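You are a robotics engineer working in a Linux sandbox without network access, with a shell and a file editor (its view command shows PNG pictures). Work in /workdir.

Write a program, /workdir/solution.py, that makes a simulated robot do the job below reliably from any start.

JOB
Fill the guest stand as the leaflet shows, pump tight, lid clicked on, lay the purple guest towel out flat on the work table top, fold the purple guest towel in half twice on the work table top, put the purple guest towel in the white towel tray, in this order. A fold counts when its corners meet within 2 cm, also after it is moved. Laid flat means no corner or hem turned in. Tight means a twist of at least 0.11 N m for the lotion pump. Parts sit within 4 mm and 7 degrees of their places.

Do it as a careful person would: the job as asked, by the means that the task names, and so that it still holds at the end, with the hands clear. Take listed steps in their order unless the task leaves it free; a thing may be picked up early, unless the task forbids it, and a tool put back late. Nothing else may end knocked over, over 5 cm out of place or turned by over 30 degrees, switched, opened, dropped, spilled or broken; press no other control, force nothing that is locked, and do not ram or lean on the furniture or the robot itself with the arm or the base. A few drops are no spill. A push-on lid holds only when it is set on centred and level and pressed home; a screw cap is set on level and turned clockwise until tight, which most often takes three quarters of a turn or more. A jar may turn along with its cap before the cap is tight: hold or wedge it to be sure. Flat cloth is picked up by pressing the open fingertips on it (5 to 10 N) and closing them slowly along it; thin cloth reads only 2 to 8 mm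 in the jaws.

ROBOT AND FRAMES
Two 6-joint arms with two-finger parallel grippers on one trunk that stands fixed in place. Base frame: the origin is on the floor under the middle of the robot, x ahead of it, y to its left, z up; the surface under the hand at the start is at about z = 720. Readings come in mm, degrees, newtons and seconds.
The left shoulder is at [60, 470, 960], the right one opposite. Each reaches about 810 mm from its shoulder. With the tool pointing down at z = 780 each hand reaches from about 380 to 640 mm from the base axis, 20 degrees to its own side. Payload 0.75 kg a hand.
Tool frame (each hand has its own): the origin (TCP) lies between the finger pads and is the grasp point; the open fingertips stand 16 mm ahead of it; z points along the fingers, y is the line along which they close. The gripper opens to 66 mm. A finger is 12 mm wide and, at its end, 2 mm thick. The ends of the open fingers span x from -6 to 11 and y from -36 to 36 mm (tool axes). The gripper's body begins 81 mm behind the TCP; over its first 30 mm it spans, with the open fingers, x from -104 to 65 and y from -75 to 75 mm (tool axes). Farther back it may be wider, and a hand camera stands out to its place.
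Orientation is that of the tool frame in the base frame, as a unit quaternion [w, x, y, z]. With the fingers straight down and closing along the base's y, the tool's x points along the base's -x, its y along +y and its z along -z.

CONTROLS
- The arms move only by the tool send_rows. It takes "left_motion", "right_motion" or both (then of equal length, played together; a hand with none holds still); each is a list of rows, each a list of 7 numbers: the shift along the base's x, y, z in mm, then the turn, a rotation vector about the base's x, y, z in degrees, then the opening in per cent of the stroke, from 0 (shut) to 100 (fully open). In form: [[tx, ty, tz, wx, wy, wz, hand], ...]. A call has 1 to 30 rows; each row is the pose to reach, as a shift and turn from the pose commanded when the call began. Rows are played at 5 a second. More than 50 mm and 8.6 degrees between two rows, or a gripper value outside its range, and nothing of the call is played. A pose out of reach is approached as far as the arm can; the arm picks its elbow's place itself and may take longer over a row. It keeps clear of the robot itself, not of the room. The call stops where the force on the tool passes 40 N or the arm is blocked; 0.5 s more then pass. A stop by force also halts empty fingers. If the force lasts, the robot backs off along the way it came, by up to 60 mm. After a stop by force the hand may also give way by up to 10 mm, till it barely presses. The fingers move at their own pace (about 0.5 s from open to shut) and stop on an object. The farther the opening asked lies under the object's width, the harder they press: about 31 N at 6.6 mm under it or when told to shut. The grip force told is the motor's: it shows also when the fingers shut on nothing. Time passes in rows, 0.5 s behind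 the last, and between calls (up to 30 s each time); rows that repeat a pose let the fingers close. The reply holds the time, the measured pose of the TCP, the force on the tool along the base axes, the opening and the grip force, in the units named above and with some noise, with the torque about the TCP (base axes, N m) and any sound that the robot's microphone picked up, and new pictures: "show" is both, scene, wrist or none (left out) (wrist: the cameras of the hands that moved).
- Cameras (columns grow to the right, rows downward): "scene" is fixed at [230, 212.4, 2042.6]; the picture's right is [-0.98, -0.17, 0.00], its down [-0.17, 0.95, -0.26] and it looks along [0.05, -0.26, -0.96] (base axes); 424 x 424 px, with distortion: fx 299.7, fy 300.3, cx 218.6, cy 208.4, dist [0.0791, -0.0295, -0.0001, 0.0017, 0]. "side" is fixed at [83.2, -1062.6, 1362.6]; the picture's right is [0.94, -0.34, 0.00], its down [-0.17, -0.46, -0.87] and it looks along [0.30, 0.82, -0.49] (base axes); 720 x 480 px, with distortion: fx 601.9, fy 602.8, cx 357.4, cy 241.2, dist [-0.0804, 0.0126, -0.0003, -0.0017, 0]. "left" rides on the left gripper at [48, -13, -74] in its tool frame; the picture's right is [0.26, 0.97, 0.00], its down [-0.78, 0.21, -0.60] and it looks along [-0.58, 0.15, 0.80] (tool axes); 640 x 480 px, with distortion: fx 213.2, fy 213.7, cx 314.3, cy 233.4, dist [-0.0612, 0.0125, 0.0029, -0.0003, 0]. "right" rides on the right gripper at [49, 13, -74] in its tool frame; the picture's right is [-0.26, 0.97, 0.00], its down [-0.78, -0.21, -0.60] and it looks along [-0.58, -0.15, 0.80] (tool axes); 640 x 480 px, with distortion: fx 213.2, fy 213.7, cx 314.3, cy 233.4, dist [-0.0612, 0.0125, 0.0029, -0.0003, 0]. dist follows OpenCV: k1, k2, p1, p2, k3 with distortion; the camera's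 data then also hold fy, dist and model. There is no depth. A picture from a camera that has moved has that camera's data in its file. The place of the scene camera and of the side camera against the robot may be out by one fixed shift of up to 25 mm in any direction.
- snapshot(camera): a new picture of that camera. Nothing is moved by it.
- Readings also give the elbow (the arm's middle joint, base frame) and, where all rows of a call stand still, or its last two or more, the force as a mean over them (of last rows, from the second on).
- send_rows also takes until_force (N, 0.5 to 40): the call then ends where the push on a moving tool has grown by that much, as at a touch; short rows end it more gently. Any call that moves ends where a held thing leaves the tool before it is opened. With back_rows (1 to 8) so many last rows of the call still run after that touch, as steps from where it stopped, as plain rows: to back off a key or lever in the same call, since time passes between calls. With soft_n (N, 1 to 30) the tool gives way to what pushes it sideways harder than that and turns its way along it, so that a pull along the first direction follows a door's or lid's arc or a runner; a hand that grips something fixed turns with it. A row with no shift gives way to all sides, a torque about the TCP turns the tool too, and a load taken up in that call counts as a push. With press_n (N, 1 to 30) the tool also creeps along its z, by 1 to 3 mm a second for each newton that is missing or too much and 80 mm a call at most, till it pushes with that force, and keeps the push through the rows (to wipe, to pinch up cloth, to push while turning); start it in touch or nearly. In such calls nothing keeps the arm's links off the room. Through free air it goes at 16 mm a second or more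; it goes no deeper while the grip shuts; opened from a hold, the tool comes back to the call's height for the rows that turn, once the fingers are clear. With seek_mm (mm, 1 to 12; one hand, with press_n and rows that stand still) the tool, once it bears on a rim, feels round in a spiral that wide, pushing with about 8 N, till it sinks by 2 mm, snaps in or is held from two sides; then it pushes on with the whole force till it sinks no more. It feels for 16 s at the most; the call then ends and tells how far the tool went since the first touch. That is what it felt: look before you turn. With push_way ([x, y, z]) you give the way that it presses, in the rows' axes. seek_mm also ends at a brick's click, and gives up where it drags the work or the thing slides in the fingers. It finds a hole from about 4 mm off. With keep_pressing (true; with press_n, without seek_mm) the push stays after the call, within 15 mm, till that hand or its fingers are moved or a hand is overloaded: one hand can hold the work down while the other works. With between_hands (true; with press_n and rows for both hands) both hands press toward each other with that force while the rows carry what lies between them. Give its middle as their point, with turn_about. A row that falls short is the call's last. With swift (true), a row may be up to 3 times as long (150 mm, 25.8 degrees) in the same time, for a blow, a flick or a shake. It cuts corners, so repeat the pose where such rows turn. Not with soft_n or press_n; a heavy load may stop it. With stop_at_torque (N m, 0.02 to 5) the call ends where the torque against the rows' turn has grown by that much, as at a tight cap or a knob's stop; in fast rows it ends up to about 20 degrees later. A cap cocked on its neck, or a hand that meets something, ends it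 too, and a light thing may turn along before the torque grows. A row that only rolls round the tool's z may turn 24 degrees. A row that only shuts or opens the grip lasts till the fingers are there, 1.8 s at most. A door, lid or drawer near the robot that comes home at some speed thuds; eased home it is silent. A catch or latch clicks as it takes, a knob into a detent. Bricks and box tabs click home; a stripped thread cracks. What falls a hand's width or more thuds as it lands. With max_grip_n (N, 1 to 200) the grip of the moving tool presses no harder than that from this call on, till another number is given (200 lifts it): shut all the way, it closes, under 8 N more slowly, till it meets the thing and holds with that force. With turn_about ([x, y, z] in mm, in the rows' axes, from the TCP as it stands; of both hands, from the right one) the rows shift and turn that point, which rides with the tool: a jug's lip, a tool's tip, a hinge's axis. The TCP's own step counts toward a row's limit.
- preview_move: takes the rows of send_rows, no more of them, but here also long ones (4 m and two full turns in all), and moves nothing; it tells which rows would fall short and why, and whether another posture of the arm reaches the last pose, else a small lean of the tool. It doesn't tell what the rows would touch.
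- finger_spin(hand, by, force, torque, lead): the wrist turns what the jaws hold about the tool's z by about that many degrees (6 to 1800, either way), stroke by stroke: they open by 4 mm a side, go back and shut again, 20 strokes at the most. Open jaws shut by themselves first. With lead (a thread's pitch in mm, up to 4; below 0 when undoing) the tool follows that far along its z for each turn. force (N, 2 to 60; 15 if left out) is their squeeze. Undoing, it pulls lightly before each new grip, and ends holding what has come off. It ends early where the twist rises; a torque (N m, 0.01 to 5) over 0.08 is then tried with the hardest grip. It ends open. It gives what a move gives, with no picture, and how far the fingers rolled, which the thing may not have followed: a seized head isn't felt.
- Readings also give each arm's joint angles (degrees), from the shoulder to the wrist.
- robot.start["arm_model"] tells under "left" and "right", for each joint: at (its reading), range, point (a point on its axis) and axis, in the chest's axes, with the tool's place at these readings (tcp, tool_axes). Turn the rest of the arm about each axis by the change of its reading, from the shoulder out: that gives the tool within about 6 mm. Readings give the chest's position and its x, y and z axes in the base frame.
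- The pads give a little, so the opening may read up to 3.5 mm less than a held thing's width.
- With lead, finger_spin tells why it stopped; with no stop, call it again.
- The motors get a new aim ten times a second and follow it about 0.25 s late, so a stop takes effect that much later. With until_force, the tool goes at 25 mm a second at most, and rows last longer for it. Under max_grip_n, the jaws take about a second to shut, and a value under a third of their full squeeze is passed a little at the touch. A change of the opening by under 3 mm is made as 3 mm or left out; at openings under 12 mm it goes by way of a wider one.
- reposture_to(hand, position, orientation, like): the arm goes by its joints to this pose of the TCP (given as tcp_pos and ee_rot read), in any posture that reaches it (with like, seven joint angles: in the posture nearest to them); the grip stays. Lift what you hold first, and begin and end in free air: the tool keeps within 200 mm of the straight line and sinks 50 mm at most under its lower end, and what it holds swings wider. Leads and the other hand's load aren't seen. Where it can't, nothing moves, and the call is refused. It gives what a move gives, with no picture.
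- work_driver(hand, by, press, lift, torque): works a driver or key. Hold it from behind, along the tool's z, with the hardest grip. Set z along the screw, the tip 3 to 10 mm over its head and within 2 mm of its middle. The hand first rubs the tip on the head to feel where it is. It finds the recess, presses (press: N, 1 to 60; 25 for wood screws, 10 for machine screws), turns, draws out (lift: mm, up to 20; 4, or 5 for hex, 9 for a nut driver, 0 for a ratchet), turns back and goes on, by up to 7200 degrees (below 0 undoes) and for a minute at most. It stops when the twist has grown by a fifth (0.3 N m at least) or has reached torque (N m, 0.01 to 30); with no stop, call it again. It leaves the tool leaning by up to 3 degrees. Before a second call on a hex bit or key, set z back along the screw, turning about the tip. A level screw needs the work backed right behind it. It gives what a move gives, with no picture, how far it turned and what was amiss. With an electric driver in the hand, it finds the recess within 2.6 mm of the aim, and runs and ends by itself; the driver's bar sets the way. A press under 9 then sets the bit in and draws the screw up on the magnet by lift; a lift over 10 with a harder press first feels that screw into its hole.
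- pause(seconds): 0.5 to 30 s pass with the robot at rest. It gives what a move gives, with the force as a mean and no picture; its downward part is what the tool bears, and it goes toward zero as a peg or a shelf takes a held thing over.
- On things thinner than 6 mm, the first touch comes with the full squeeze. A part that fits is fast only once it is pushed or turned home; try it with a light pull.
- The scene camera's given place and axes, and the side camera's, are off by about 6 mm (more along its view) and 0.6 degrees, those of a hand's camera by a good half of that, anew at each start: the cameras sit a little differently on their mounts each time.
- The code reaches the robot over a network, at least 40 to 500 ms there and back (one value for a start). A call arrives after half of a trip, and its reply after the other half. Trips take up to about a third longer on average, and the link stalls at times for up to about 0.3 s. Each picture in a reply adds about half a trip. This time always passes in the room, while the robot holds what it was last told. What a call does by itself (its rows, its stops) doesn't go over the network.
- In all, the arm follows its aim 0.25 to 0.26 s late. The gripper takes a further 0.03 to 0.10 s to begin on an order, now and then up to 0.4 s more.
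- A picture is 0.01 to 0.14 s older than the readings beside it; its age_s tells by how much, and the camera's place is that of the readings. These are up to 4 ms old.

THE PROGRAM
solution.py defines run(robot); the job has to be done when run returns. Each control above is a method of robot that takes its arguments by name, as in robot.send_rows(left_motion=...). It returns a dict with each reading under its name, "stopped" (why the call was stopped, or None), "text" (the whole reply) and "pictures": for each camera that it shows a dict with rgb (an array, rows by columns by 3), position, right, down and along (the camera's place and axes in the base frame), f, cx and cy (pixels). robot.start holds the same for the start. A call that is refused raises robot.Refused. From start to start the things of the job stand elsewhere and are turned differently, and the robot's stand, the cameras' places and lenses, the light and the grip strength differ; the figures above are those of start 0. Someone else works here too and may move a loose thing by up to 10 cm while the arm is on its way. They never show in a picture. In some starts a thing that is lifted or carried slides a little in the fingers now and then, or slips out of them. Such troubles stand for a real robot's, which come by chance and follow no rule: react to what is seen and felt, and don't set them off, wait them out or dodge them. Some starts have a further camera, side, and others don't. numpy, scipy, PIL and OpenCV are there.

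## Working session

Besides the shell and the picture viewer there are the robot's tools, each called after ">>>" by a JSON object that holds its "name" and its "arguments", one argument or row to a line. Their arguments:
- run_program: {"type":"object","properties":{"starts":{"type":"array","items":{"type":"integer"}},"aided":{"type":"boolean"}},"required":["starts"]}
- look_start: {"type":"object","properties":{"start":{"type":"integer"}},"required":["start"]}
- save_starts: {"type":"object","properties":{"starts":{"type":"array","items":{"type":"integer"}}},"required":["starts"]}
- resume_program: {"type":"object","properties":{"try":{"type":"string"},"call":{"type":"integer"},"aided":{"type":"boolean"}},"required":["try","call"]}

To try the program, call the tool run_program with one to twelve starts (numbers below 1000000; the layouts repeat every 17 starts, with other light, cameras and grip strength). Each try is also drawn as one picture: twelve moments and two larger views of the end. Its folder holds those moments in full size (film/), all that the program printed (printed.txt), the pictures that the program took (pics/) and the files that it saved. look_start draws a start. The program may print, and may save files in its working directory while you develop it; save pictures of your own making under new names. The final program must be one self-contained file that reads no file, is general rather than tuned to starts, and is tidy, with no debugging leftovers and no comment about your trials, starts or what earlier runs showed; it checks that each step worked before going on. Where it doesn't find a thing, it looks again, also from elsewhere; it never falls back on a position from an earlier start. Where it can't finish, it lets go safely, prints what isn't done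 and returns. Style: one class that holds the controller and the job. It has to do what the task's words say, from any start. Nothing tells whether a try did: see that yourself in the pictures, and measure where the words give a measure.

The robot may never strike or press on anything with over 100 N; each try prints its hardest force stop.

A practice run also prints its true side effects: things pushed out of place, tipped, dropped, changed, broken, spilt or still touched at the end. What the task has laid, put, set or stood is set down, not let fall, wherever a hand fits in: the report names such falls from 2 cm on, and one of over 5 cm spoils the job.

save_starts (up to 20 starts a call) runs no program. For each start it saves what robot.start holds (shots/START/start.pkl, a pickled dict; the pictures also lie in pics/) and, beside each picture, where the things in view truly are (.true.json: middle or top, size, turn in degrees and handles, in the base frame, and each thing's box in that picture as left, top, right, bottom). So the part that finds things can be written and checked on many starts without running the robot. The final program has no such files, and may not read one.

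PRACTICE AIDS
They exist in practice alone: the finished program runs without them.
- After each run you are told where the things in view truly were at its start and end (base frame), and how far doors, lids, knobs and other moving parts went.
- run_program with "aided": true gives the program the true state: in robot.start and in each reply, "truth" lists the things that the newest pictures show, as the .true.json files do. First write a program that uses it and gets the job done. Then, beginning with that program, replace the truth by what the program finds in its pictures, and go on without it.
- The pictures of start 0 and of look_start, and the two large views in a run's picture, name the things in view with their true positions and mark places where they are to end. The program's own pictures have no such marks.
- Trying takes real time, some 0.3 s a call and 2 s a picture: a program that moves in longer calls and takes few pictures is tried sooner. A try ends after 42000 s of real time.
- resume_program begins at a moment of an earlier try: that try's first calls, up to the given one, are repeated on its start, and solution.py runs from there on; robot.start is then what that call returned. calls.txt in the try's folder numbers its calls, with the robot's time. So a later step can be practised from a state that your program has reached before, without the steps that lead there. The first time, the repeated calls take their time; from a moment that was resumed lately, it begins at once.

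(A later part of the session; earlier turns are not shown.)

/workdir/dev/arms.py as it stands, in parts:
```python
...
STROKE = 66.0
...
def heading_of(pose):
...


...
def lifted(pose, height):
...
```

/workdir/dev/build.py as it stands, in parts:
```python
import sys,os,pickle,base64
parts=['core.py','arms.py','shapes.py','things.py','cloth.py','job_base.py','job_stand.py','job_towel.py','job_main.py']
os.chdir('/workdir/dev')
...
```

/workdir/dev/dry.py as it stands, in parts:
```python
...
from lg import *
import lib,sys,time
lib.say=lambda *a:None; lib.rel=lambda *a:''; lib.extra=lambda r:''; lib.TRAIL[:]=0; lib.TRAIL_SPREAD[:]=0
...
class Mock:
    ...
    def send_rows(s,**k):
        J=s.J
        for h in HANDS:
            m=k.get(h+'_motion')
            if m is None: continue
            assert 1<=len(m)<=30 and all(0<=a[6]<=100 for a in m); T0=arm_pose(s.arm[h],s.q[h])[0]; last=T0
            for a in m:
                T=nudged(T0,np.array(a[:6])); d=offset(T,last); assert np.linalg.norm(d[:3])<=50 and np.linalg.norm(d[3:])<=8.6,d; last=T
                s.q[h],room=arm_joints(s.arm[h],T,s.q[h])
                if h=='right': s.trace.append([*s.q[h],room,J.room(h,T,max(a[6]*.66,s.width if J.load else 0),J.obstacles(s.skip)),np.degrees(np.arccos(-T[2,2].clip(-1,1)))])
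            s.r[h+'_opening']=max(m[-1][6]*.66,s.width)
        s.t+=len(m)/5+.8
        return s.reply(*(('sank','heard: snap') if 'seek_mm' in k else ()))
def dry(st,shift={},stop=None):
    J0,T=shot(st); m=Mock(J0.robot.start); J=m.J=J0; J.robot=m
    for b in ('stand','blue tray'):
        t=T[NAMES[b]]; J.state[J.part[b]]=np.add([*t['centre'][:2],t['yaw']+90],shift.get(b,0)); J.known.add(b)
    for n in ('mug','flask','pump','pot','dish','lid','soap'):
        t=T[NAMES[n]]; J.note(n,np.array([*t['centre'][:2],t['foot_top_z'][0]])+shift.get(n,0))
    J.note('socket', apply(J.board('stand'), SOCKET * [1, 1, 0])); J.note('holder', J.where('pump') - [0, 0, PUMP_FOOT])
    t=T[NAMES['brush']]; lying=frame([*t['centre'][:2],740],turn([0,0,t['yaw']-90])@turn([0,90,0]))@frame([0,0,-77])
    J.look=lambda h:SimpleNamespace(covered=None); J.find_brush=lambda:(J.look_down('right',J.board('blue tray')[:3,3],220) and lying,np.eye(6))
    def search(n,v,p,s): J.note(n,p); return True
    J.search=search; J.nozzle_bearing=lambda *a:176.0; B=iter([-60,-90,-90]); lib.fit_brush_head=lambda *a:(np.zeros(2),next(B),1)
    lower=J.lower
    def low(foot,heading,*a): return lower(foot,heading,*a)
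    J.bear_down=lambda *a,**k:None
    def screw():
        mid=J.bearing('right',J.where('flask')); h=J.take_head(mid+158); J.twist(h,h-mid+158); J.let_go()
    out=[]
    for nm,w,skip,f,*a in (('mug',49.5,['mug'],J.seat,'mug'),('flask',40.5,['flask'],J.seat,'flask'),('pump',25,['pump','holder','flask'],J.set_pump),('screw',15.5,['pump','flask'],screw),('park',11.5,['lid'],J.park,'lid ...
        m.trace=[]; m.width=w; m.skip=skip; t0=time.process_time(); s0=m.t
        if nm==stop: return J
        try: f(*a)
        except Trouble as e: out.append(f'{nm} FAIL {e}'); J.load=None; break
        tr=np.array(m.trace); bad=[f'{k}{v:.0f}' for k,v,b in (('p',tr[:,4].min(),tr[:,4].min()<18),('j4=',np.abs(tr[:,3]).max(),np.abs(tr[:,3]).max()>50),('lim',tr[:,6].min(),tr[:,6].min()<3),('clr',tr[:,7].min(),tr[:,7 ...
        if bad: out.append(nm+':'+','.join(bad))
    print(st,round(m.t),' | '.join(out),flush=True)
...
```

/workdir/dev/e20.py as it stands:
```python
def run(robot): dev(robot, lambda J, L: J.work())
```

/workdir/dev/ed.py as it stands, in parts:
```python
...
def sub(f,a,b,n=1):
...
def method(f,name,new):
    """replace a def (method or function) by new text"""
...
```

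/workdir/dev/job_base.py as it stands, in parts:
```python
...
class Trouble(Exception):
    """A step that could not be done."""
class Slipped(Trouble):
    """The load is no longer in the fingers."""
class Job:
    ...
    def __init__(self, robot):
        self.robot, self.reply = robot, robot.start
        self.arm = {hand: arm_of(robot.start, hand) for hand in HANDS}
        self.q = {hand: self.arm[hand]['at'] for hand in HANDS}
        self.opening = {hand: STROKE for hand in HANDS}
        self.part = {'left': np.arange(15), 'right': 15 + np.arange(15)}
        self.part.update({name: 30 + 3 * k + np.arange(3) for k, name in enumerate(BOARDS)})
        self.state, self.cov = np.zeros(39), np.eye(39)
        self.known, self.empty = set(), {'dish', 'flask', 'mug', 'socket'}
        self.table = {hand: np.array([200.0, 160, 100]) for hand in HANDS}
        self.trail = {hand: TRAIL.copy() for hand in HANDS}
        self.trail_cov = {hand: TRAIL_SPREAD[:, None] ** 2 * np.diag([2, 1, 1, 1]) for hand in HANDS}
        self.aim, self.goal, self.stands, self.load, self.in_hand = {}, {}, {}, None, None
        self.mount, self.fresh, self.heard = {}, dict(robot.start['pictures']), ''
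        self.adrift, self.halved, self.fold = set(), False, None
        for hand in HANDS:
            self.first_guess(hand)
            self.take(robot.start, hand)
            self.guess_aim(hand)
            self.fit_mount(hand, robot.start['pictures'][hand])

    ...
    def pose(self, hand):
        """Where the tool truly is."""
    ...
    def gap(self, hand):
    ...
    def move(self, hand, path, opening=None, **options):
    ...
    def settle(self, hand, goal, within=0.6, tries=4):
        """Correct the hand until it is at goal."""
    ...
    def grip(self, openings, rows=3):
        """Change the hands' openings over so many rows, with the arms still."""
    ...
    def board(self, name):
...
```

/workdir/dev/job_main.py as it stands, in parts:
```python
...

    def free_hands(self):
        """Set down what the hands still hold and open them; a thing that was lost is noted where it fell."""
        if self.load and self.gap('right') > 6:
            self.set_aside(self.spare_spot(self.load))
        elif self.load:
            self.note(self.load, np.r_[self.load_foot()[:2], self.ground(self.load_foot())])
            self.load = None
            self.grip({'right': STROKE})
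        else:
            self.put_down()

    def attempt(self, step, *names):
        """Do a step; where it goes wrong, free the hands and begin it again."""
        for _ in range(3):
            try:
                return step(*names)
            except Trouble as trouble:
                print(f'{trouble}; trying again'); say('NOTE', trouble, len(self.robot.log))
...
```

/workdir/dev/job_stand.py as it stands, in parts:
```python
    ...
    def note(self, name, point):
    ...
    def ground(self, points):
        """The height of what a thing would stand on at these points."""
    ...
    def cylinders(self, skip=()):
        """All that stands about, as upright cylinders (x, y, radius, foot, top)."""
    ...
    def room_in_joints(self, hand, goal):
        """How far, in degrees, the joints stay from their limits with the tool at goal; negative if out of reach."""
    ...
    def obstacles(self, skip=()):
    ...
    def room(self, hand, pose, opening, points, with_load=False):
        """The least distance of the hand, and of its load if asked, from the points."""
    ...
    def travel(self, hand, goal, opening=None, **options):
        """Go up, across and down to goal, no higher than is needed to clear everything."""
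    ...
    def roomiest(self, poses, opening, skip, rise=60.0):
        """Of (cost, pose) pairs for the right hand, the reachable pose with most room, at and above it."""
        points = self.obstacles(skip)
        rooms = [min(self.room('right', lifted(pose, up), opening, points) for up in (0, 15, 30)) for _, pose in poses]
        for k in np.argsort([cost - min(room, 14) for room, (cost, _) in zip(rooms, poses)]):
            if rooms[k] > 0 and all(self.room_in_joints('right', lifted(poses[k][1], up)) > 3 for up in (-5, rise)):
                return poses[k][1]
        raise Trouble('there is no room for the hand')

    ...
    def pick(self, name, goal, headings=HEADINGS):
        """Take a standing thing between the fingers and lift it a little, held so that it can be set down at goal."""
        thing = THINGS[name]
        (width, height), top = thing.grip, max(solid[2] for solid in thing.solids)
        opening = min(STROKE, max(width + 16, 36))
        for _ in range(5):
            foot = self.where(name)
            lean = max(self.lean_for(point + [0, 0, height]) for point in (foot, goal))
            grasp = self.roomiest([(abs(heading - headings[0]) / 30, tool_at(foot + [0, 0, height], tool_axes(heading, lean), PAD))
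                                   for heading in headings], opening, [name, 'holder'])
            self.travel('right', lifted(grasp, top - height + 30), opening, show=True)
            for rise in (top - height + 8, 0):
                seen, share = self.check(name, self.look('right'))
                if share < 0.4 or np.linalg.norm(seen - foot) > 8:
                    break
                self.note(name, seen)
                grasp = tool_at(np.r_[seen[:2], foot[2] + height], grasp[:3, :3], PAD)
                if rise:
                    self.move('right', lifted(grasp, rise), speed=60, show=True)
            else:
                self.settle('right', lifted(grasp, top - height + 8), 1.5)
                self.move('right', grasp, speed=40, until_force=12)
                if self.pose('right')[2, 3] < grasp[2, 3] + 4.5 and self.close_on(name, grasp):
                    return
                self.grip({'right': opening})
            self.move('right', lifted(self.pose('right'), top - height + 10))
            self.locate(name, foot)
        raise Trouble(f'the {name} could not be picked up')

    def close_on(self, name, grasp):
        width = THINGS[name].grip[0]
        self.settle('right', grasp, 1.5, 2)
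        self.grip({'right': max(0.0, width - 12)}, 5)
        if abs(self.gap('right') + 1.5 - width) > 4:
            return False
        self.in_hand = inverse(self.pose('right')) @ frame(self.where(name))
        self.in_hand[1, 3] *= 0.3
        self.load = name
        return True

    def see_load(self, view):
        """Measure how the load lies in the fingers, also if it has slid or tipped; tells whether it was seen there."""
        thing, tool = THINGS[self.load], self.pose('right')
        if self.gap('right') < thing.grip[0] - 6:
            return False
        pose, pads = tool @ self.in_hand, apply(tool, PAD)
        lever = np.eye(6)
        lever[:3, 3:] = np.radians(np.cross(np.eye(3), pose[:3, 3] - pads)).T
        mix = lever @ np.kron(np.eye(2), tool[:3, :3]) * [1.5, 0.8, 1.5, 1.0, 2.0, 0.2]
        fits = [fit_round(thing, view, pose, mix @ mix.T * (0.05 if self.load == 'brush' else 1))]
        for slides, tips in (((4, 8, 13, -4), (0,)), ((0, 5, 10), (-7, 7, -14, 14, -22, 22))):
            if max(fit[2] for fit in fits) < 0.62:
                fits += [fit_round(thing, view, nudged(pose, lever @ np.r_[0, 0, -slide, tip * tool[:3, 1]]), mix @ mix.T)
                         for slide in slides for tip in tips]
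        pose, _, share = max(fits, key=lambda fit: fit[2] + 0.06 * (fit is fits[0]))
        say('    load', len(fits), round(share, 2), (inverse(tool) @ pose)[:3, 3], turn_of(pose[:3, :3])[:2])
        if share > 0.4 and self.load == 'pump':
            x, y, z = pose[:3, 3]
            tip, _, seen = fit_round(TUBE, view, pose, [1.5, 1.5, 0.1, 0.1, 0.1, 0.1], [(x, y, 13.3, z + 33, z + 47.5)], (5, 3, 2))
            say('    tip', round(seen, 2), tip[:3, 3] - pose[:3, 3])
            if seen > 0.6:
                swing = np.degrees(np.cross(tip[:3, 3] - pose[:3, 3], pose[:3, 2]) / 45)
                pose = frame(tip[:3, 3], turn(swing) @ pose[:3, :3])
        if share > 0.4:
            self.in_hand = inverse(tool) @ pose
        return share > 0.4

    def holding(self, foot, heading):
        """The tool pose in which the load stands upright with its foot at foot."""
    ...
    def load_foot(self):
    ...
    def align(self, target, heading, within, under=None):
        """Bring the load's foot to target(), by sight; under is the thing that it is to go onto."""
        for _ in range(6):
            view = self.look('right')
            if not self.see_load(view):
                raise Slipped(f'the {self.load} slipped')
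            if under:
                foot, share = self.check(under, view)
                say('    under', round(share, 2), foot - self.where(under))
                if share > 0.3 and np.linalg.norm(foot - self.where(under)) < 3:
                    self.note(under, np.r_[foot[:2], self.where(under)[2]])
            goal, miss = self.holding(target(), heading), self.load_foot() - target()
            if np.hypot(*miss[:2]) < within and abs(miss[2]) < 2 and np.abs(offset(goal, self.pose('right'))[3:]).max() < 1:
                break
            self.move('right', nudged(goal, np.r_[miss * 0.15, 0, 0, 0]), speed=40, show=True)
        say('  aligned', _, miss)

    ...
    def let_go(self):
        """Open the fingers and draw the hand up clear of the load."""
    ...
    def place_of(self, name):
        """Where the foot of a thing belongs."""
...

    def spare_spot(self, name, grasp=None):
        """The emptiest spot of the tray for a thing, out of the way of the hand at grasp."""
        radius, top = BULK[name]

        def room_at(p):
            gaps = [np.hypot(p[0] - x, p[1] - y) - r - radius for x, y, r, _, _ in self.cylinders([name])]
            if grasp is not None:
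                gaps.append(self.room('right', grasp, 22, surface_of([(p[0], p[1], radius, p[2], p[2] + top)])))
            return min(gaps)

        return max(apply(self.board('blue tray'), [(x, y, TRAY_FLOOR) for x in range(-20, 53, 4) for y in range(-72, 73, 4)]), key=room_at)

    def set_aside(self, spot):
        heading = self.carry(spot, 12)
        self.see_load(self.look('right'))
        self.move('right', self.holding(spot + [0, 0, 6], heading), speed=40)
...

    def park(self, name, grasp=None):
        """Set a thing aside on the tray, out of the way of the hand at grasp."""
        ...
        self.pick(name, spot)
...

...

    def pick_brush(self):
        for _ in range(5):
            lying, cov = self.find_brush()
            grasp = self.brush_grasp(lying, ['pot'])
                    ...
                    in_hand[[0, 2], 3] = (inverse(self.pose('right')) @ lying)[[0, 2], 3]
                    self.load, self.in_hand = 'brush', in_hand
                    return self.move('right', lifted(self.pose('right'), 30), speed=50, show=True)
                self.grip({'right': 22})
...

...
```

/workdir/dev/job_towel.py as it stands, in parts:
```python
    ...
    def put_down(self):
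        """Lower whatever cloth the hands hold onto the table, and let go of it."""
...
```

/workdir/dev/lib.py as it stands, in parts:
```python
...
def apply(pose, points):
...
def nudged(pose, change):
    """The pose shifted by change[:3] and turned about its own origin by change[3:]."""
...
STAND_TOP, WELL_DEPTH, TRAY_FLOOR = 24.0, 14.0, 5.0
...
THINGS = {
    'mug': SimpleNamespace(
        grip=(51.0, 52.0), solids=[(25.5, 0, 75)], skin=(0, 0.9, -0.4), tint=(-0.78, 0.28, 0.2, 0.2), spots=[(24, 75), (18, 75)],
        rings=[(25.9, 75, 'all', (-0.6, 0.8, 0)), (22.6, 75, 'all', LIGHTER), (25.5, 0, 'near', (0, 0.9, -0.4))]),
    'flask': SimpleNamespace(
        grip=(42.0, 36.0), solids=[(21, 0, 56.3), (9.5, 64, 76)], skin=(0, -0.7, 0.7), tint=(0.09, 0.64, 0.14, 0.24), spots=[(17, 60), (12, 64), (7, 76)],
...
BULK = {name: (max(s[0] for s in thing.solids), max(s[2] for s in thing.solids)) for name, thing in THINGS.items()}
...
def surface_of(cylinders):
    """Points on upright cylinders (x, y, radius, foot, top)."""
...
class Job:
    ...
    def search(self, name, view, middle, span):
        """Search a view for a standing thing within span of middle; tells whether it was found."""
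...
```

```bash
cd /workdir/dev; python - <<'E'
from ed import *
f='job_stand.py'
method(f,'spare_spot','''
    def spare_spot(self, name, grasp=None):
        """A free spot of the tray for a thing, out of the way of the hand at grasp; the far right is filled first."""
        (radius, top), others = BULK[name], self.cylinders([name])
        spots = np.array([(x, y, TRAY_FLOOR) for x in range(-20, 78 - int(radius), 3) for y in range(-72, 73, 3)])

        def room_at(p):
            gaps = [np.hypot(p[0] - x, p[1] - y) - r - radius for x, y, r, _, _ in others]
            if grasp is not None and min(gaps) > 0:
                gaps.append(self.room('right', grasp, 22, surface_of([(p[0], p[1], radius, p[2], p[2] + top)])))
            return min(*gaps, 9)

        places = apply(self.board('blue tray'), spots)
        return places[np.argmax([room_at(p) for p in places] + spots @ [0.04, -0.02, 0])]
''')
sub('dry.py',"    out=[]\n","""    out=[]; pick,pb=J.pick,J.brush_grasp
    def pk(n,*a): m.width=THINGS[n].grip[0]-1.5; m.skip=m.skip+[n]; return pick(n,*a)
    def bg(*a): m.width=10.5; return pb(*a)
    J.pick,J.brush_grasp=pk,bg
""")
E
python build.py; cat > dry.sh <<'E'
export OMP_NUM_THREADS=1 OPENBLAS_NUM_THREADS=1; python dry.py 0 1 2 3 4 5 6 7 8 > /tmp/a.txt 2>&1 &
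python dry.py 9 10 11 12 13 14 15 16 > /tmp/b.txt 2>&1; wait; cat /tmp/a.txt /tmp/b.txt
E
time bash dry.sh
```

```text
0 330 brush:j4=85 | pot:p13,L8 | dish:clr-1 | lid:p16,clr-2,L7
1 329 brush:j4=85 | pot:p13,L8 | dish:clr-1 | lid:p18,clr-2,L7
2 329 brush:j4=79 | pot:p13,L8 | dish:clr-1 | lid:p16,clr-2,L7
3 330 brush:j4=92 | pot:p13,L8 | dish:clr-1 | lid:clr-2,L7
4 336 brush:p16,j4=86 | pot:clr2,L8 | dish:clr-2 | lid:p12,clr-0,L7
5 335 brush:p17,j4=86 | pot:clr1,L8 | dish:clr-2 | lid:p13,clr-1,L7
6 331 brush:j4=84 | pot:p18,clr3,L8 | dish:clr-1 | lid:clr-2,L7
7 331 brush:j4=84 | pot:p17,clr3,L8 | dish:clr-1 | lid:clr-2,L7
8 329 brush:j4=85 | pot:p13,L8 | dish:clr-1 | lid:p18,clr-2,L7
9 330 brush:j4=85 | pot:p13,L8 | dish:clr-1 | lid:p16,clr-2,L7
10 334 brush:j4=83 | pot:p13,L16 | dish:clr-0 | lid:p13,clr-1,L15
11 335 brush:p17,j4=86 | pot:clr0,L8 | dish:clr-2 | lid:p13,clr-1,L7
12 330 brush:j4=103 | pot:p13,j4=61,L16 | dish:clr-2 | lid:p12,clr0,L15
13 335 brush:j4=73 | pot:clr1,L8 | dish:clr-2 | lid:p12,clr-2,L7 | soap:p16
14 330 brush:j4=85 | pot:p13,L8 | dish:clr-1 | lid:p17,clr-2,L7
15 332 brush:p17,j4=86 | pot:clr1,L8 | dish:clr-2 | lid:p12,clr-1,L7
16 330 brush:j4=90 | pot:clr3,L8 | dish:clr-1 | lid:clr-2,L7
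real	0m57.501s
user	1m48.699s
sys	0m0.155s
```

```bash
cd /workdir/dev; python - <<'E'
from ed import *
sub('dry.py',"np.degrees(np.arccos(-T[2,2].clip(-1,1)))])","np.degrees(np.arccos(-T[2,2].clip(-1,1))),*T[:3,3],heading_of(T)])")
sub('dry.py',"        if bad: out","        if VERB and nm in VERB: print(' ',nm,'minp',tr[tr[:,4].argmin()],'\\n     minclr',tr[tr[:,7].argmin()])\n        if bad: out")
sub('dry.py',"import lib,sys,time","import lib,sys,time,os; VERB=os.environ.get('V','').split()")
E
V="pot lid brush" python dry.py 0 13
```

```text
  brush minp [   0.   15.  142.    0.   23.    0.   15.   15.    0.  312. -469.  757.   -0.] 
     minclr [ -22.   48.  100.   85.   69. -146.   22.    6.   70.  543. -469.  792.   60.]
  pot minp [  -3.   13.  147.   19.   13.  -52.    5.    8.    8.  310. -469.  757.   30.] 
     minclr [   2.   30.  110.    7.   33.  -34.   25.    3.    8.  477. -442.  764.   30.]
  lid minp [   7.   20.  137.   -3.   16.   10.    8.   -2.    8.  363. -436.  750.    0.] 
     minclr [   7.   20.  137.   -3.   16.   10.    8.   -2.    8.  363. -436.  750.    0.]
0 330 brush:j4=85 | pot:p13,L8 | dish:clr-1 | lid:p16,clr-2,L7
  brush minp [ -25.   12.  149.   -0.   19.  -15.   11.   14.    0.  260. -562.  757.  -10.] 
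     minclr [ -38.   49.   98.   73.   77. -147.   21.    6.   70.  493. -569.  792.   60.]
  pot minp [ -18.   13.  148.  -21.   22.  122.   14.    1.    8.  258. -562.  757. -120.] 
     minclr [ -18.   13.  148.  -21.   22.  122.   14.    1.    8.  258. -562.  757. -120.]
  lid minp [ -13.   17.  143.    8.   12.  -21.    4.   -2.    8.  327. -526.  750.   -0.] 
     minclr [ -13.   17.  143.    8.   12.  -21.    4.   -2.    8.  327. -526.  750.   -0.]
13 335 brush:j4=73 | pot:clr1,L8 | dish:clr-2 | lid:p12,clr-2,L7 | soap:p16
```

```bash
cd /workdir/dev; python - <<'E'
from ed import *
f='job_stand.py'
sub(f,"[0.04, -0.02, 0]","[0.04, -0.004, 0]")
sub(f,"opening, [name, 'holder'])","opening, [name] + ['holder'] * (name == 'pump'))")
sub(f,"""        for k in np.argsort([cost - min(room, 14) for room, (cost, _) in zip(rooms, poses)]):
            if rooms[k] > 0 and all(self.room_in_joints('right', lifted(poses[k][1], up)) > 3 for up in (-5, rise)):
                return poses[k][1]
""","""        order = np.argsort([cost - min(room, 14) for room, (cost, _) in zip(rooms, poses)])
        for least, margin in ((min(4, max(rooms) - 2), 9), (0, 3)):
            for k in order:
                if rooms[k] > max(0, least) and all(self.room_in_joints('right', lifted(poses[k][1], up)) > margin for up in (-5, rise)):
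                    return poses[k][1]
""")
E
python build.py; bash dry.sh
```

```text
0 333 brush:j4=85 | pot:L8 | dish:clr-1 | lid:L7
1 333 brush:j4=85 | pot:L8 | dish:clr-1 | lid:L7
2 332 brush:j4=79 | pot:L8 | dish:clr-1 | lid:L7
3 334 brush:j4=92 | pot:L8 | dish:clr-1 | lid:L7
4 337 brush:p16,j4=86 | pot:L8 | dish:clr-2 | lid:L7
5 333 brush:p17,j4=86 | pot:L8 | dish:clr-2 | lid:L7
6 335 brush:j4=84 | pot:clr3,L8 | dish:clr-1 | lid:L7
7 334 brush:j4=84 | pot:clr3,L8 | dish:clr-1 | lid:L7
8 334 brush:j4=85 | pot:L8 | dish:clr-1 | lid:L7
9 333 brush:j4=85 | pot:L8 | dish:clr-1 | lid:L7
10 339 brush:j4=83 | pot:L16 | dish:clr-0 | lid:L15
11 333 brush:p17,j4=86 | pot:L8 | dish:clr-2 | lid:L7
12 335 brush:j4=103 | pot:L16 | dish:clr-2 | lid:L15
13 333 brush:j4=73 | pot:L8 | dish:clr-2 | lid:L7 | soap:p16
14 334 brush:j4=85 | pot:L8 | dish:clr-1 | lid:L7
15 333 brush:p17,j4=86 | pot:L8 | dish:clr-2 | lid:L7
16 334 brush:j4=90 | pot:clr3,L8 | dish:clr-1 | lid:L7
```

```bash
cd /workdir/runs; grep -l "left the tool" */log.txt */printed.txt 2>/dev/null | tr '\n' ' '; echo; python - <<'E'
import re,glob
for d in sorted(glob.glob('049_*')+glob.glob('051_*')):
    t=open(d+'/log.txt').read(); out=[]
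    for b in re.split(r'\n(?:==|check) ',t):
        m=re.search(r'load (\d+) (\S+) \[(.*?)\] \[(.*?)\]',b)
        if m and 'brush' not in b[:30]: p=[float(x) for x in m[3].split()]; out.append('%s:%.0f/%.0f'%(m[1],p[0],p[2]))
    print(d,' '.join(out))
E
grep -h -B3 -A1 "left the tool" 01*_start3/log.txt | cut -c1-200 | head -20
```

```text
013_start3/log.txt 041_start16/log.txt 044_start16/log.txt 044_start2/log.txt 045_start13/log.txt 046_start10/log.txt 046_start16/log.txt 013_start3/printed.txt 
049_start17 1:-0/65 1:-0/50 1:2/54
049_start18 1:2/65 1:1/50 1:3/52 1:6/29 1:4/35 1:2/30 1:6/28
049_start19 1:2/66 1:-0/50
049_start21 1:2/66 1:2/50 1:3/54
049_start22 1:3/66 1:3/51 1:3/52
049_start23 1:3/67 1:2/50 1:1/53 1:4/29 1:4/35 1:0/29 1:6/28
049_start24 1:2/66 1:2/52 1:1/53
049_start26 1:2/65 1:1/51 1:2/54 1:8/28 1:4/35 1:1/29
049_start27 1:1/66 1:2/50 1:2/53
049_start3 1:-0/66 1:1/50
049_start30 1:0/66 1:2/50 1:2/53 1:9/28 1:7/33
049_start33 1:-0/65 1:1/51 1:3/54
051_start18 1:3/26 1:2/28 1:7/29
051_start22 1:2/28
051_start23 1:2/27 1:2/28
051_start26 1:2/28 1:2/29 1:3/28
051_start27 1:2/27 1:2/31 1:6/30
051_start3 1:1/28 1:2/29 1:3/28
    ~~~~~~~~~~~^^^^^^^^^^^^^^^^^^^^^^^^^^^^^^^^^^^^^^^^^^^^^^^^^^^
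  File "solution.py", line 924, in travel
    raise Trouble(f'the {hand} arm was stopped: {stopped}')
<run_path>.Trouble: the right arm was stopped: stopped in row 8 (right hand): the held thing left the tool; the commanded pose is now the measured one
```

```bash
cd /workdir/dev; python - <<'E'
from ed import *
f='job_stand.py'
method('job_main.py','free_hands','''
    def free_hands(self):
        """Set down what the hands still hold and open them; a thing that was lost is noted where it fell."""
        if not self.load:
            self.put_down()
        elif not self.holds():
            self.note(self.load, np.r_[self.load_foot()[:2], self.ground(self.load_foot())])
            self.load = None
            self.grip({'right': STROKE})
        elif self.load not in ('pump', 'brush'):
            self.move('right', lifted(self.pose('right'), 20), speed=40)
            self.set_aside(self.spare_spot(self.load))
        elif self.load == 'pump' and np.linalg.norm(self.load_foot() - self.place_of('pump')) < 25:
            self.let_go()
        else:
            self.put_back()
''')
sub(f,"    def see_load(self, view):",'''    def holds(self):
        return self.gap('right') > self.opening['right'] + 5

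    def see_load(self, view):''')
sub(f,"        if self.gap('right') < thing.grip[0] - 6:\n","        if not self.holds():\n")
sub(f,"""        self.load = name
        return True""","""        self.load, self.taken_at = name, self.pose('right')
        return True""")
sub(f,"self.load, self.in_hand = 'brush', in_hand\n","self.load, self.in_hand, self.taken_at = 'brush', in_hand, self.pose('right')\n")
sub(f,"    def park(self, name",'''    def put_back(self):
        """Return a load that cannot stand by itself to where it was taken from."""
        self.travel('right', lifted(self.taken_at, 50), speed=100)
        self.settle('right', lifted(self.taken_at, 50))
        self.move('right', self.taken_at, speed=40, until_force=12)
        self.load = None
        self.grip({'right': self.gap('right') + 14})
        self.move('right', lifted(self.pose('right'), 50), speed=70)

    def park(self, name''')
sub(f,"""    def pick_brush(self):
""","""    def pick_brush(self):
        self.stands.pop('brush', None)
""")
sub('job_base.py',"self.adrift, self.halved, self.fold = set(), False, None","self.adrift, self.taken_at, self.halved, self.fold = set(), None, False, None")
sub(f,"""            goal, miss = self.holding(target(), heading), self.load_foot() - target()
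""","""            goal, miss = self.holding(target(), heading), self.load_foot() - target()
            if self.room('right', goal, self.gap('right'), self.obstacles([under])) < -2 or self.room_in_joints('right', goal) < 0:
                raise Trouble(f'the {self.load} has tipped in the fingers')
""")
sub(f,"""            self.move('right', nudged(goal, np.r_[miss * 0.15, 0, 0, 0]), speed=40, show=True)
""","""            if self.move('right', nudged(goal, np.r_[miss * 0.15, 0, 0, 0]), speed=40, show=True):
                raise Trouble(f'the {self.load} could not be brought over its place')
""")
sub(f,"raise Slipped(f'the {self.load} slipped')","raise Trouble(f'the {self.load} slipped')")
E
grep -n "Slipped" job_*.py; python build.py e20.py; python dry.py 0 12 13; cat job_towel.py | sed -n 1,250p
```

```text
job_base.py:9:class Slipped(Trouble):
job_towel.py:138:                raise Slipped('the towel slipped')
0 333 brush:j4=85 | pot:L8 | dish:clr-1 | lid:L7
12 335 brush:j4=103 | pot:L16 | dish:clr-2 | lid:L15
13 333 brush:j4=73 | pot:L8 | dish:clr-2 | lid:L7 | soap:p16

    # ------------------------------------------------------------ seeing and taking cloth

    def stand_by(self, hand):
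        goal = tool_at([330, 360 * SIDE[hand], TABLE + 260], tool_axes())
        if np.linalg.norm(offset(goal, self.pose(hand))) > 20:
            self.travel(hand, goal, STROKE)

    def free_band(self, depth=SHORT):
        """Where the towel's near edge belongs, and the right and left ends of the free table behind it."""
        near = max(PEDESTAL[0] + 74, self.top_of('blue tray')[:, 0].min() - 10)
        tops = [np.r_[self.top_of('blue tray', 8), self.top_of('stand', 8)], self.top_of('white tray', 8)]
        right, left = (top[(top[:, 0] > near - 15) & (top[:, 0] < near + depth + 35), 1] for top in tops)
        return near, right.max(initial=-400), left.min(initial=400)

    def towel_place(self):
        """The middle of the towel's near edge when it lies flat between the trays, with room for a finger on its left."""
        near, right, left = self.free_band()
        spare = left - right - LONG
        return np.array([near, right + LONG / 2 + np.clip(spare - 48, min(18, spare / 2), 45)])

    def see_towel(self, hand, point, level=TABLE + 3):
        """The towel's outline and corners, from as many views as it takes to see all of it."""
        self.stand_by(OTHER[hand])
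        views, spot = [], np.array(point[:2])
        for heading in (0, 0, 25, -25, 50):
            views.append(self.look_down(hand, np.clip(spot, [270, -400], [600, 400]), 350, heading * -SIDE[hand]))
            outline, unsure = towel_outline(views, level)
            if len(outline) > 100 and not unsure.any():
                break
            if len(outline) > 100:
                spot = outline[np.argmax(sum(np.roll(unsure, k) * (40 - abs(k)) for k in range(-39, 40)))] - [10, 0]
            else:
                spot = point[:2] + turn([0, 0, 100 * len(views)])[:2, 0] * 130
        if len(outline) < 100:
            raise Trouble('the towel was not found')
        show_corners(outline, corners_of(outline, unsure)); peek(self, self.robot, 'seen')
        return outline, corners_of(outline, unsure)

    def see_corner(self, hand, point, within):
        """The corner that the hand's camera shows nearest to point, or None."""
        corners = [c for c in corners_of(*towel_outline([self.look(hand)])) if np.linalg.norm(c.point - point) < within]
        return min(corners, key=lambda c: np.linalg.norm(c.point - point), default=None)

    def see_edge(self, point, outward, level):
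        """From above it, the towel's edge near point that faces outward: its middle and which way it faces."""
        for height, ahead in ((150, 0), (190, 40), (190, -40)):
            spot = np.r_[point + ahead * outward, TABLE + height]
            self.travel('left', self.aloft('left', spot, angle_of(outward) - 90), STROKE, show=True)
            seen = towel_outline([self.look('left')], level)
            edge = edge_of(*seen, point, outward, 40)
            if edge:
                return middle_of(*seen, *edge), edge[1]
        raise Trouble("the towel's edge was not found")

    def cloth_grasp(self, hand, point, heading, leeway, opening=40, points=(), room=5):
        """The pose with both fingertips down on point that closes about across heading; None if there is none."""
        bearing, options = self.bearing(hand, point), []
        points = np.concatenate([self.obstacles(), self.top_of('blue tray', 8.0), np.reshape(points, (-1, 3))])
        points[points[:, 0] <= PEDESTAL[0]] += [12, 0, 12]
        if point[0] < self.free_band()[0] - 35:
            return None
        for way in heading + np.arange(-180, 180, 15):
            off, outward = abs(wrap(way - heading, 180)), abs(wrap(way - bearing))
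            cost = off / leeway + outward / 90 + 1.5 * (abs(wrap(way - heading)) > 90)
            options += [(cost + abs(lean) / 15, way, lean) for lean in range(-24, 41, 4) if off <= 3 * leeway and outward < 150]
        for _, way, lean in sorted(options):
            pose = tool_at(np.r_[point[:2], TABLE + 3], tool_axes(way, lean))
            if self.reach(hand, apply(pose, [0, 0, -200])) < 610 and room_between(hand_boxes(hand, opening), lifted(pose, 5), points) > room \
                    and all(self.room_in_joints(hand, lifted(pose, up)) > 3 for up in (-10, 70)):
                return pose
        return None

    def corner_grasp(self, hand, corner, toward, points=()):
        """A grasp for a corner: on the hem that leads toward a point if it lies clean, else round its tip, else farther along."""
        along, across = sorted(corner.edges, key=lambda edge: edge @ (corner.point - toward))
        across = unit(across - across @ along * along)
        options = [(inset * along + 12 * across, along, 10 + inset / 8) for inset in (INSET, 35, 60, 85)]
        options.insert(1, (17 * corner.inward, corner.inward, 25))
        for shift, way, leeway in options[int(abs(corner.angle - 90) > 20 or corner.flaw > 7):]:
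            grasp = self.cloth_grasp(hand, corner.point + shift, angle_of(way), leeway, points=points)
            if grasp is not None:
                return grasp
        return None

    def aloft(self, hand, point, heading):
        """The pose with the fingertips at point that leans away from the shoulder as little as its reach allows."""
        out = turn([0, 0, self.bearing(hand, point)])
        for lean in range(0, 90, 4):
            pose = tool_at(point, turn(-lean * out[:, 1]) @ tool_axes(heading))
            if self.room_in_joints(hand, pose) > 6:
                break
        return pose

    def reach(self, hand, point):
        return np.linalg.norm(point[..., :2] - self.arm[hand]['points'][0][:2], axis=-1)

    def tips(self, hand):
        return apply(self.pose(hand), TIP)

    def span(self):
        return np.linalg.norm(self.tips('left') - self.tips('right'))

    def pinch(self, hand, grasp, opening, force, rise=12.0):
        """Press the open fingertips on the cloth, close them along it and lift; gives the thickness held."""
        self.move(hand, self.way_round(hand, self.pose(hand), lifted(grasp, rise + 35)) + [lifted(grasp, rise + 2)], opening, speed=80)
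        self.settle(hand, lifted(grasp, rise), 3.0, 2)
        aim = self.pressing(hand, grasp[:3, 3] + [0, 0, 2], force)
        self.move(hand, frame(aim, grasp[:3, :3]), speed=20, touch=True, show=True)
        say('  pressed', hand, round(heading_of(grasp)), round(np.degrees(np.arccos(-grasp[2, 2]))), self.tips(hand) - apply(grasp, TIP), self.reply[hand + '_force'])
        self.grip({hand: 0}, int(opening / 4.4))
        self.move(hand, lifted(self.pose(hand), 20), speed=40, show=True)
        say('  closed', self.gap(hand))
        return self.gap(hand)

    def take_corner(self, hand, corner, toward):
        """Pinch up a corner, by sight; gives how far from it the grasp lies."""
        for force in (10, 13, 16):
            other = hand_points(OTHER[hand], self.pose(OTHER[hand]))
            grasp = self.corner_grasp(hand, corner, toward, other)
            if grasp is None:
                break
            self.travel(hand, lifted(grasp, 75), STROKE, show=True)
            corner = self.see_corner(hand, corner.point, 45)
            grasp = corner and self.corner_grasp(hand, corner, toward, other)
            if grasp is None:
                break
            if self.pinch(hand, grasp, 40, force) > THIN:
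                return np.linalg.norm(apply(grasp, TIP)[:2] - corner.point)
        raise Trouble('a corner of the towel could not be taken')

    def lead(self, stops, headings, opening=None, **options):
        """Move fingertips through stops (x, y, height over the table); unless they are to open, they must keep the cloth."""
        for first in (0, -1):
            paths = {hand: [self.aloft(hand, np.add(stop, [0, 0, TABLE]), headings[hand]) for stop in stops[hand][first:]] for hand in stops}
            stopped = self.glide(paths, opening and dict.fromkeys(stops, opening), **{'speed': 80, **options})
            if not opening and min(map(self.gap, stops)) < THIN:
                raise Slipped('the towel slipped')
            if not stopped:
                return
        raise Trouble(f'an arm was stopped: {stopped}')

    def release(self, points, headings, way, opening, sweep=((33, 8),)):
        """Open the fingers at points while they go on this way, so that they drag nothing back.

        The sweep (ahead, up) then strokes the hem out."""
        def stops(*steps):
            return {hand: [point + np.r_[ahead * way, rise] for ahead, rise in steps] for hand, point in points.items()}

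        self.lead(stops((opening / 2 - 4, 0)), headings, opening, speed=20)
        self.lead(stops(*sweep, (sweep[-1][0], 80)), headings, opening, speed=50, show=True)

    def put_down(self):
        """Lower whatever cloth the hands hold onto the table, and let go of it."""
        shut, near = [hand for hand in HANDS if self.opening[hand] == 0], self.towel_place()
        high = {hand: np.r_[np.clip(self.tips(hand)[:2] - near, [50, -140], [120, 140]) + near, TABLE + 30]
                for hand in shut if self.gap(hand) > THIN and self.tips(hand)[2] > TABLE + 50}
        if high:
            self.glide({hand: self.aloft(hand, high[hand], self.heading(hand)) for hand in high}, speed=60)
        for hand in shut:
            self.grip({hand: 45})
            self.move(hand, lifted(self.pose(hand), 80))

    # ------------------------------------------------------------ laying the towel out

    def hands_for(self, ends):
        """Which hand best takes which of two corners, and how far from them both the grasps lie; None if there is no way."""
        options = [(np.inf, None)]
        for left, right in (pair for pair in (ends, ends[::-1]) if pair[0].point[1] > pair[1].point[1] - 40):
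            first = self.corner_grasp('left', left, right.point)
            if first is not None:
                taken = np.concatenate([hand_points('left', lifted(first, up)) for up in (-60, 0, 40)]) - [0, 15, 0]
                second = self.corner_grasp('right', right, left.point, taken)
                if second is not None:
                    miss = np.linalg.norm(apply(first, TIP)[:2] - left.point) + np.linalg.norm(apply(second, TIP)[:2] - right.point)
                    options.append((miss + (right.point[1] - left.point[1]) / 100, {'left': left, 'right': right}))
        return min(options, key=lambda option: option[0])

    def take_pair(self, pair):
        """Pinch up a corner with each hand; gives how far from them both the grasps lie."""
        waiting = np.clip(pair['right'].point - [0, 70], [300, -400], [520, -250])
        self.travel('right', self.aloft('right', np.r_[waiting, TABLE + 230], 50))
        return sum(self.take_corner(hand, pair[hand], pair[OTHER[hand]].point) for hand in HANDS)

    def spread(self):
        """With the towel in both hands: lift it, pull it taut and draw it down onto the table, toward the robot.

        Each hand faces along the hem about as it did when it took it, so that no corner is twisted. Gives the length
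        of cloth between the hands."""
        def both(*stops):
            return {hand: [np.r_[near + [ahead, SIDE[hand] * width / 2], height] for ahead, width, height in stops] for hand in HANDS}

        near, span, headings, lifts = self.towel_place(), np.clip(self.span() - 50, 215, 280), {}, {}
        for hand in HANDS:
            away = abs(wrap(self.heading(hand) - angle_of(self.tips(OTHER[hand]) - self.tips(hand)))) > 100
            headings[hand], bearing = SIDE[hand] * (50 if away else -50), self.bearing(hand, self.tips(hand))
            halfway = (bearing + wrap(self.heading(hand) - bearing) + headings[hand]) / 2
            lifts[hand] = [lifted(self.pose(hand), 60), self.aloft(hand, self.tips(hand) + [0, SIDE[hand] * max(0, 130 - self.span() / 2), 130], halfway)]
        self.glide(lifts)
        self.lead(both((160, span, 340), (160, span + 10, 340)), headings, speed=100)
        for span in np.arange(span + 25, 385, 15):
            before = self.span()
            self.lead(both((160, span, 340)), headings, speed=40, touch=True)
            say('  span', round(span), round(self.span() - before, 1), self.gap('left'), self.gap('right'))
            if self.span() - before < 9.8:
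                break
        peek(self, self.robot, 'taut %s %.0f' % (list(headings.values()), self.span()))
        span = self.span() - 8
        hang, last = min(LONG - 25, SHORT * LONG / (span + 55)), min(span, LONG - 2 * INSET)
        headings = {hand: FACING[hand] if span > SHORT and headings[hand] * FACING[hand] > 0 else headings[hand] for hand in HANDS}
        self.lead(both((370, span, hang + 25)), headings)
        self.call('pause', seconds=1)
        self.lead(both((75, span, 50), (28, last, 12)), headings, show=True)
        self.release({hand: stops[0] for hand, stops in both((28, last, 12)).items()}, headings, np.array([-0.3, 0]), 30)
        return span

    def draw_out(self, corners):
        """Let the towel hang by the first corner that can be had, and draw it down across the table so that others show."""
        hand, corner = next(((hand, corner) for corner in corners for hand in HANDS[::-1]
                             if self.corner_grasp(hand, corner, corner.point) is not None), (None, None))
        if not hand:
            raise Trouble('no corner of the towel can be taken')
        near, side = self.towel_place(), SIDE[hand]
        self.stand_by(OTHER[hand])
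        self.take_corner(hand, corner, corner.point)
        self.move(hand, lifted(self.pose(hand), 100))
        stops = [np.r_[near + [ahead, side * across], height] for ahead, across, height in ((190, -130, 430), (90, 150, 12))]
        self.lead({hand: stops[:1]}, FACING, speed=100)
        self.call('pause', seconds=1.5)
        self.lead({hand: stops[1:]}, FACING)
        self.release({hand: stops[1]}, FACING, np.zeros(2), 36)

    def flatten(self):
        """Lay the towel out flat between the trays; gives its far corners.

        It takes a long hem to do so. Once that is found it is kept; after a short hem or a diagonal, one of the
        two corners is changed. The longer this takes, the more is left to chance."""
        def count(ends, points):
            return sum(any(np.linalg.norm(end.point - point) < 65 for point in points) for end in ends)

        def cost(ends):
            beyond, kept = np.linalg.norm(ends[0].point - ends[1].point) - LONG, count(ends, held)
            return sum(map(doubt_in, ends)) + max(beyond / 2, -beyond / 5) + keeping[kept] + \
                28 * (kept < 2 and not on_outline(outline, *ends)) + 25 * count(ends, missed) + chance.uniform(0, 8 * max(0, attempt - 4))

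        held, keeping, missed, chance = [], (0,), [], np.random.default_rng(0)
        for attempt in range(20):
            try:
                outline, corners = self.see_towel('right', self.towel_place() + [70, 0])
                far = self.far_corners(outline, corners)
```

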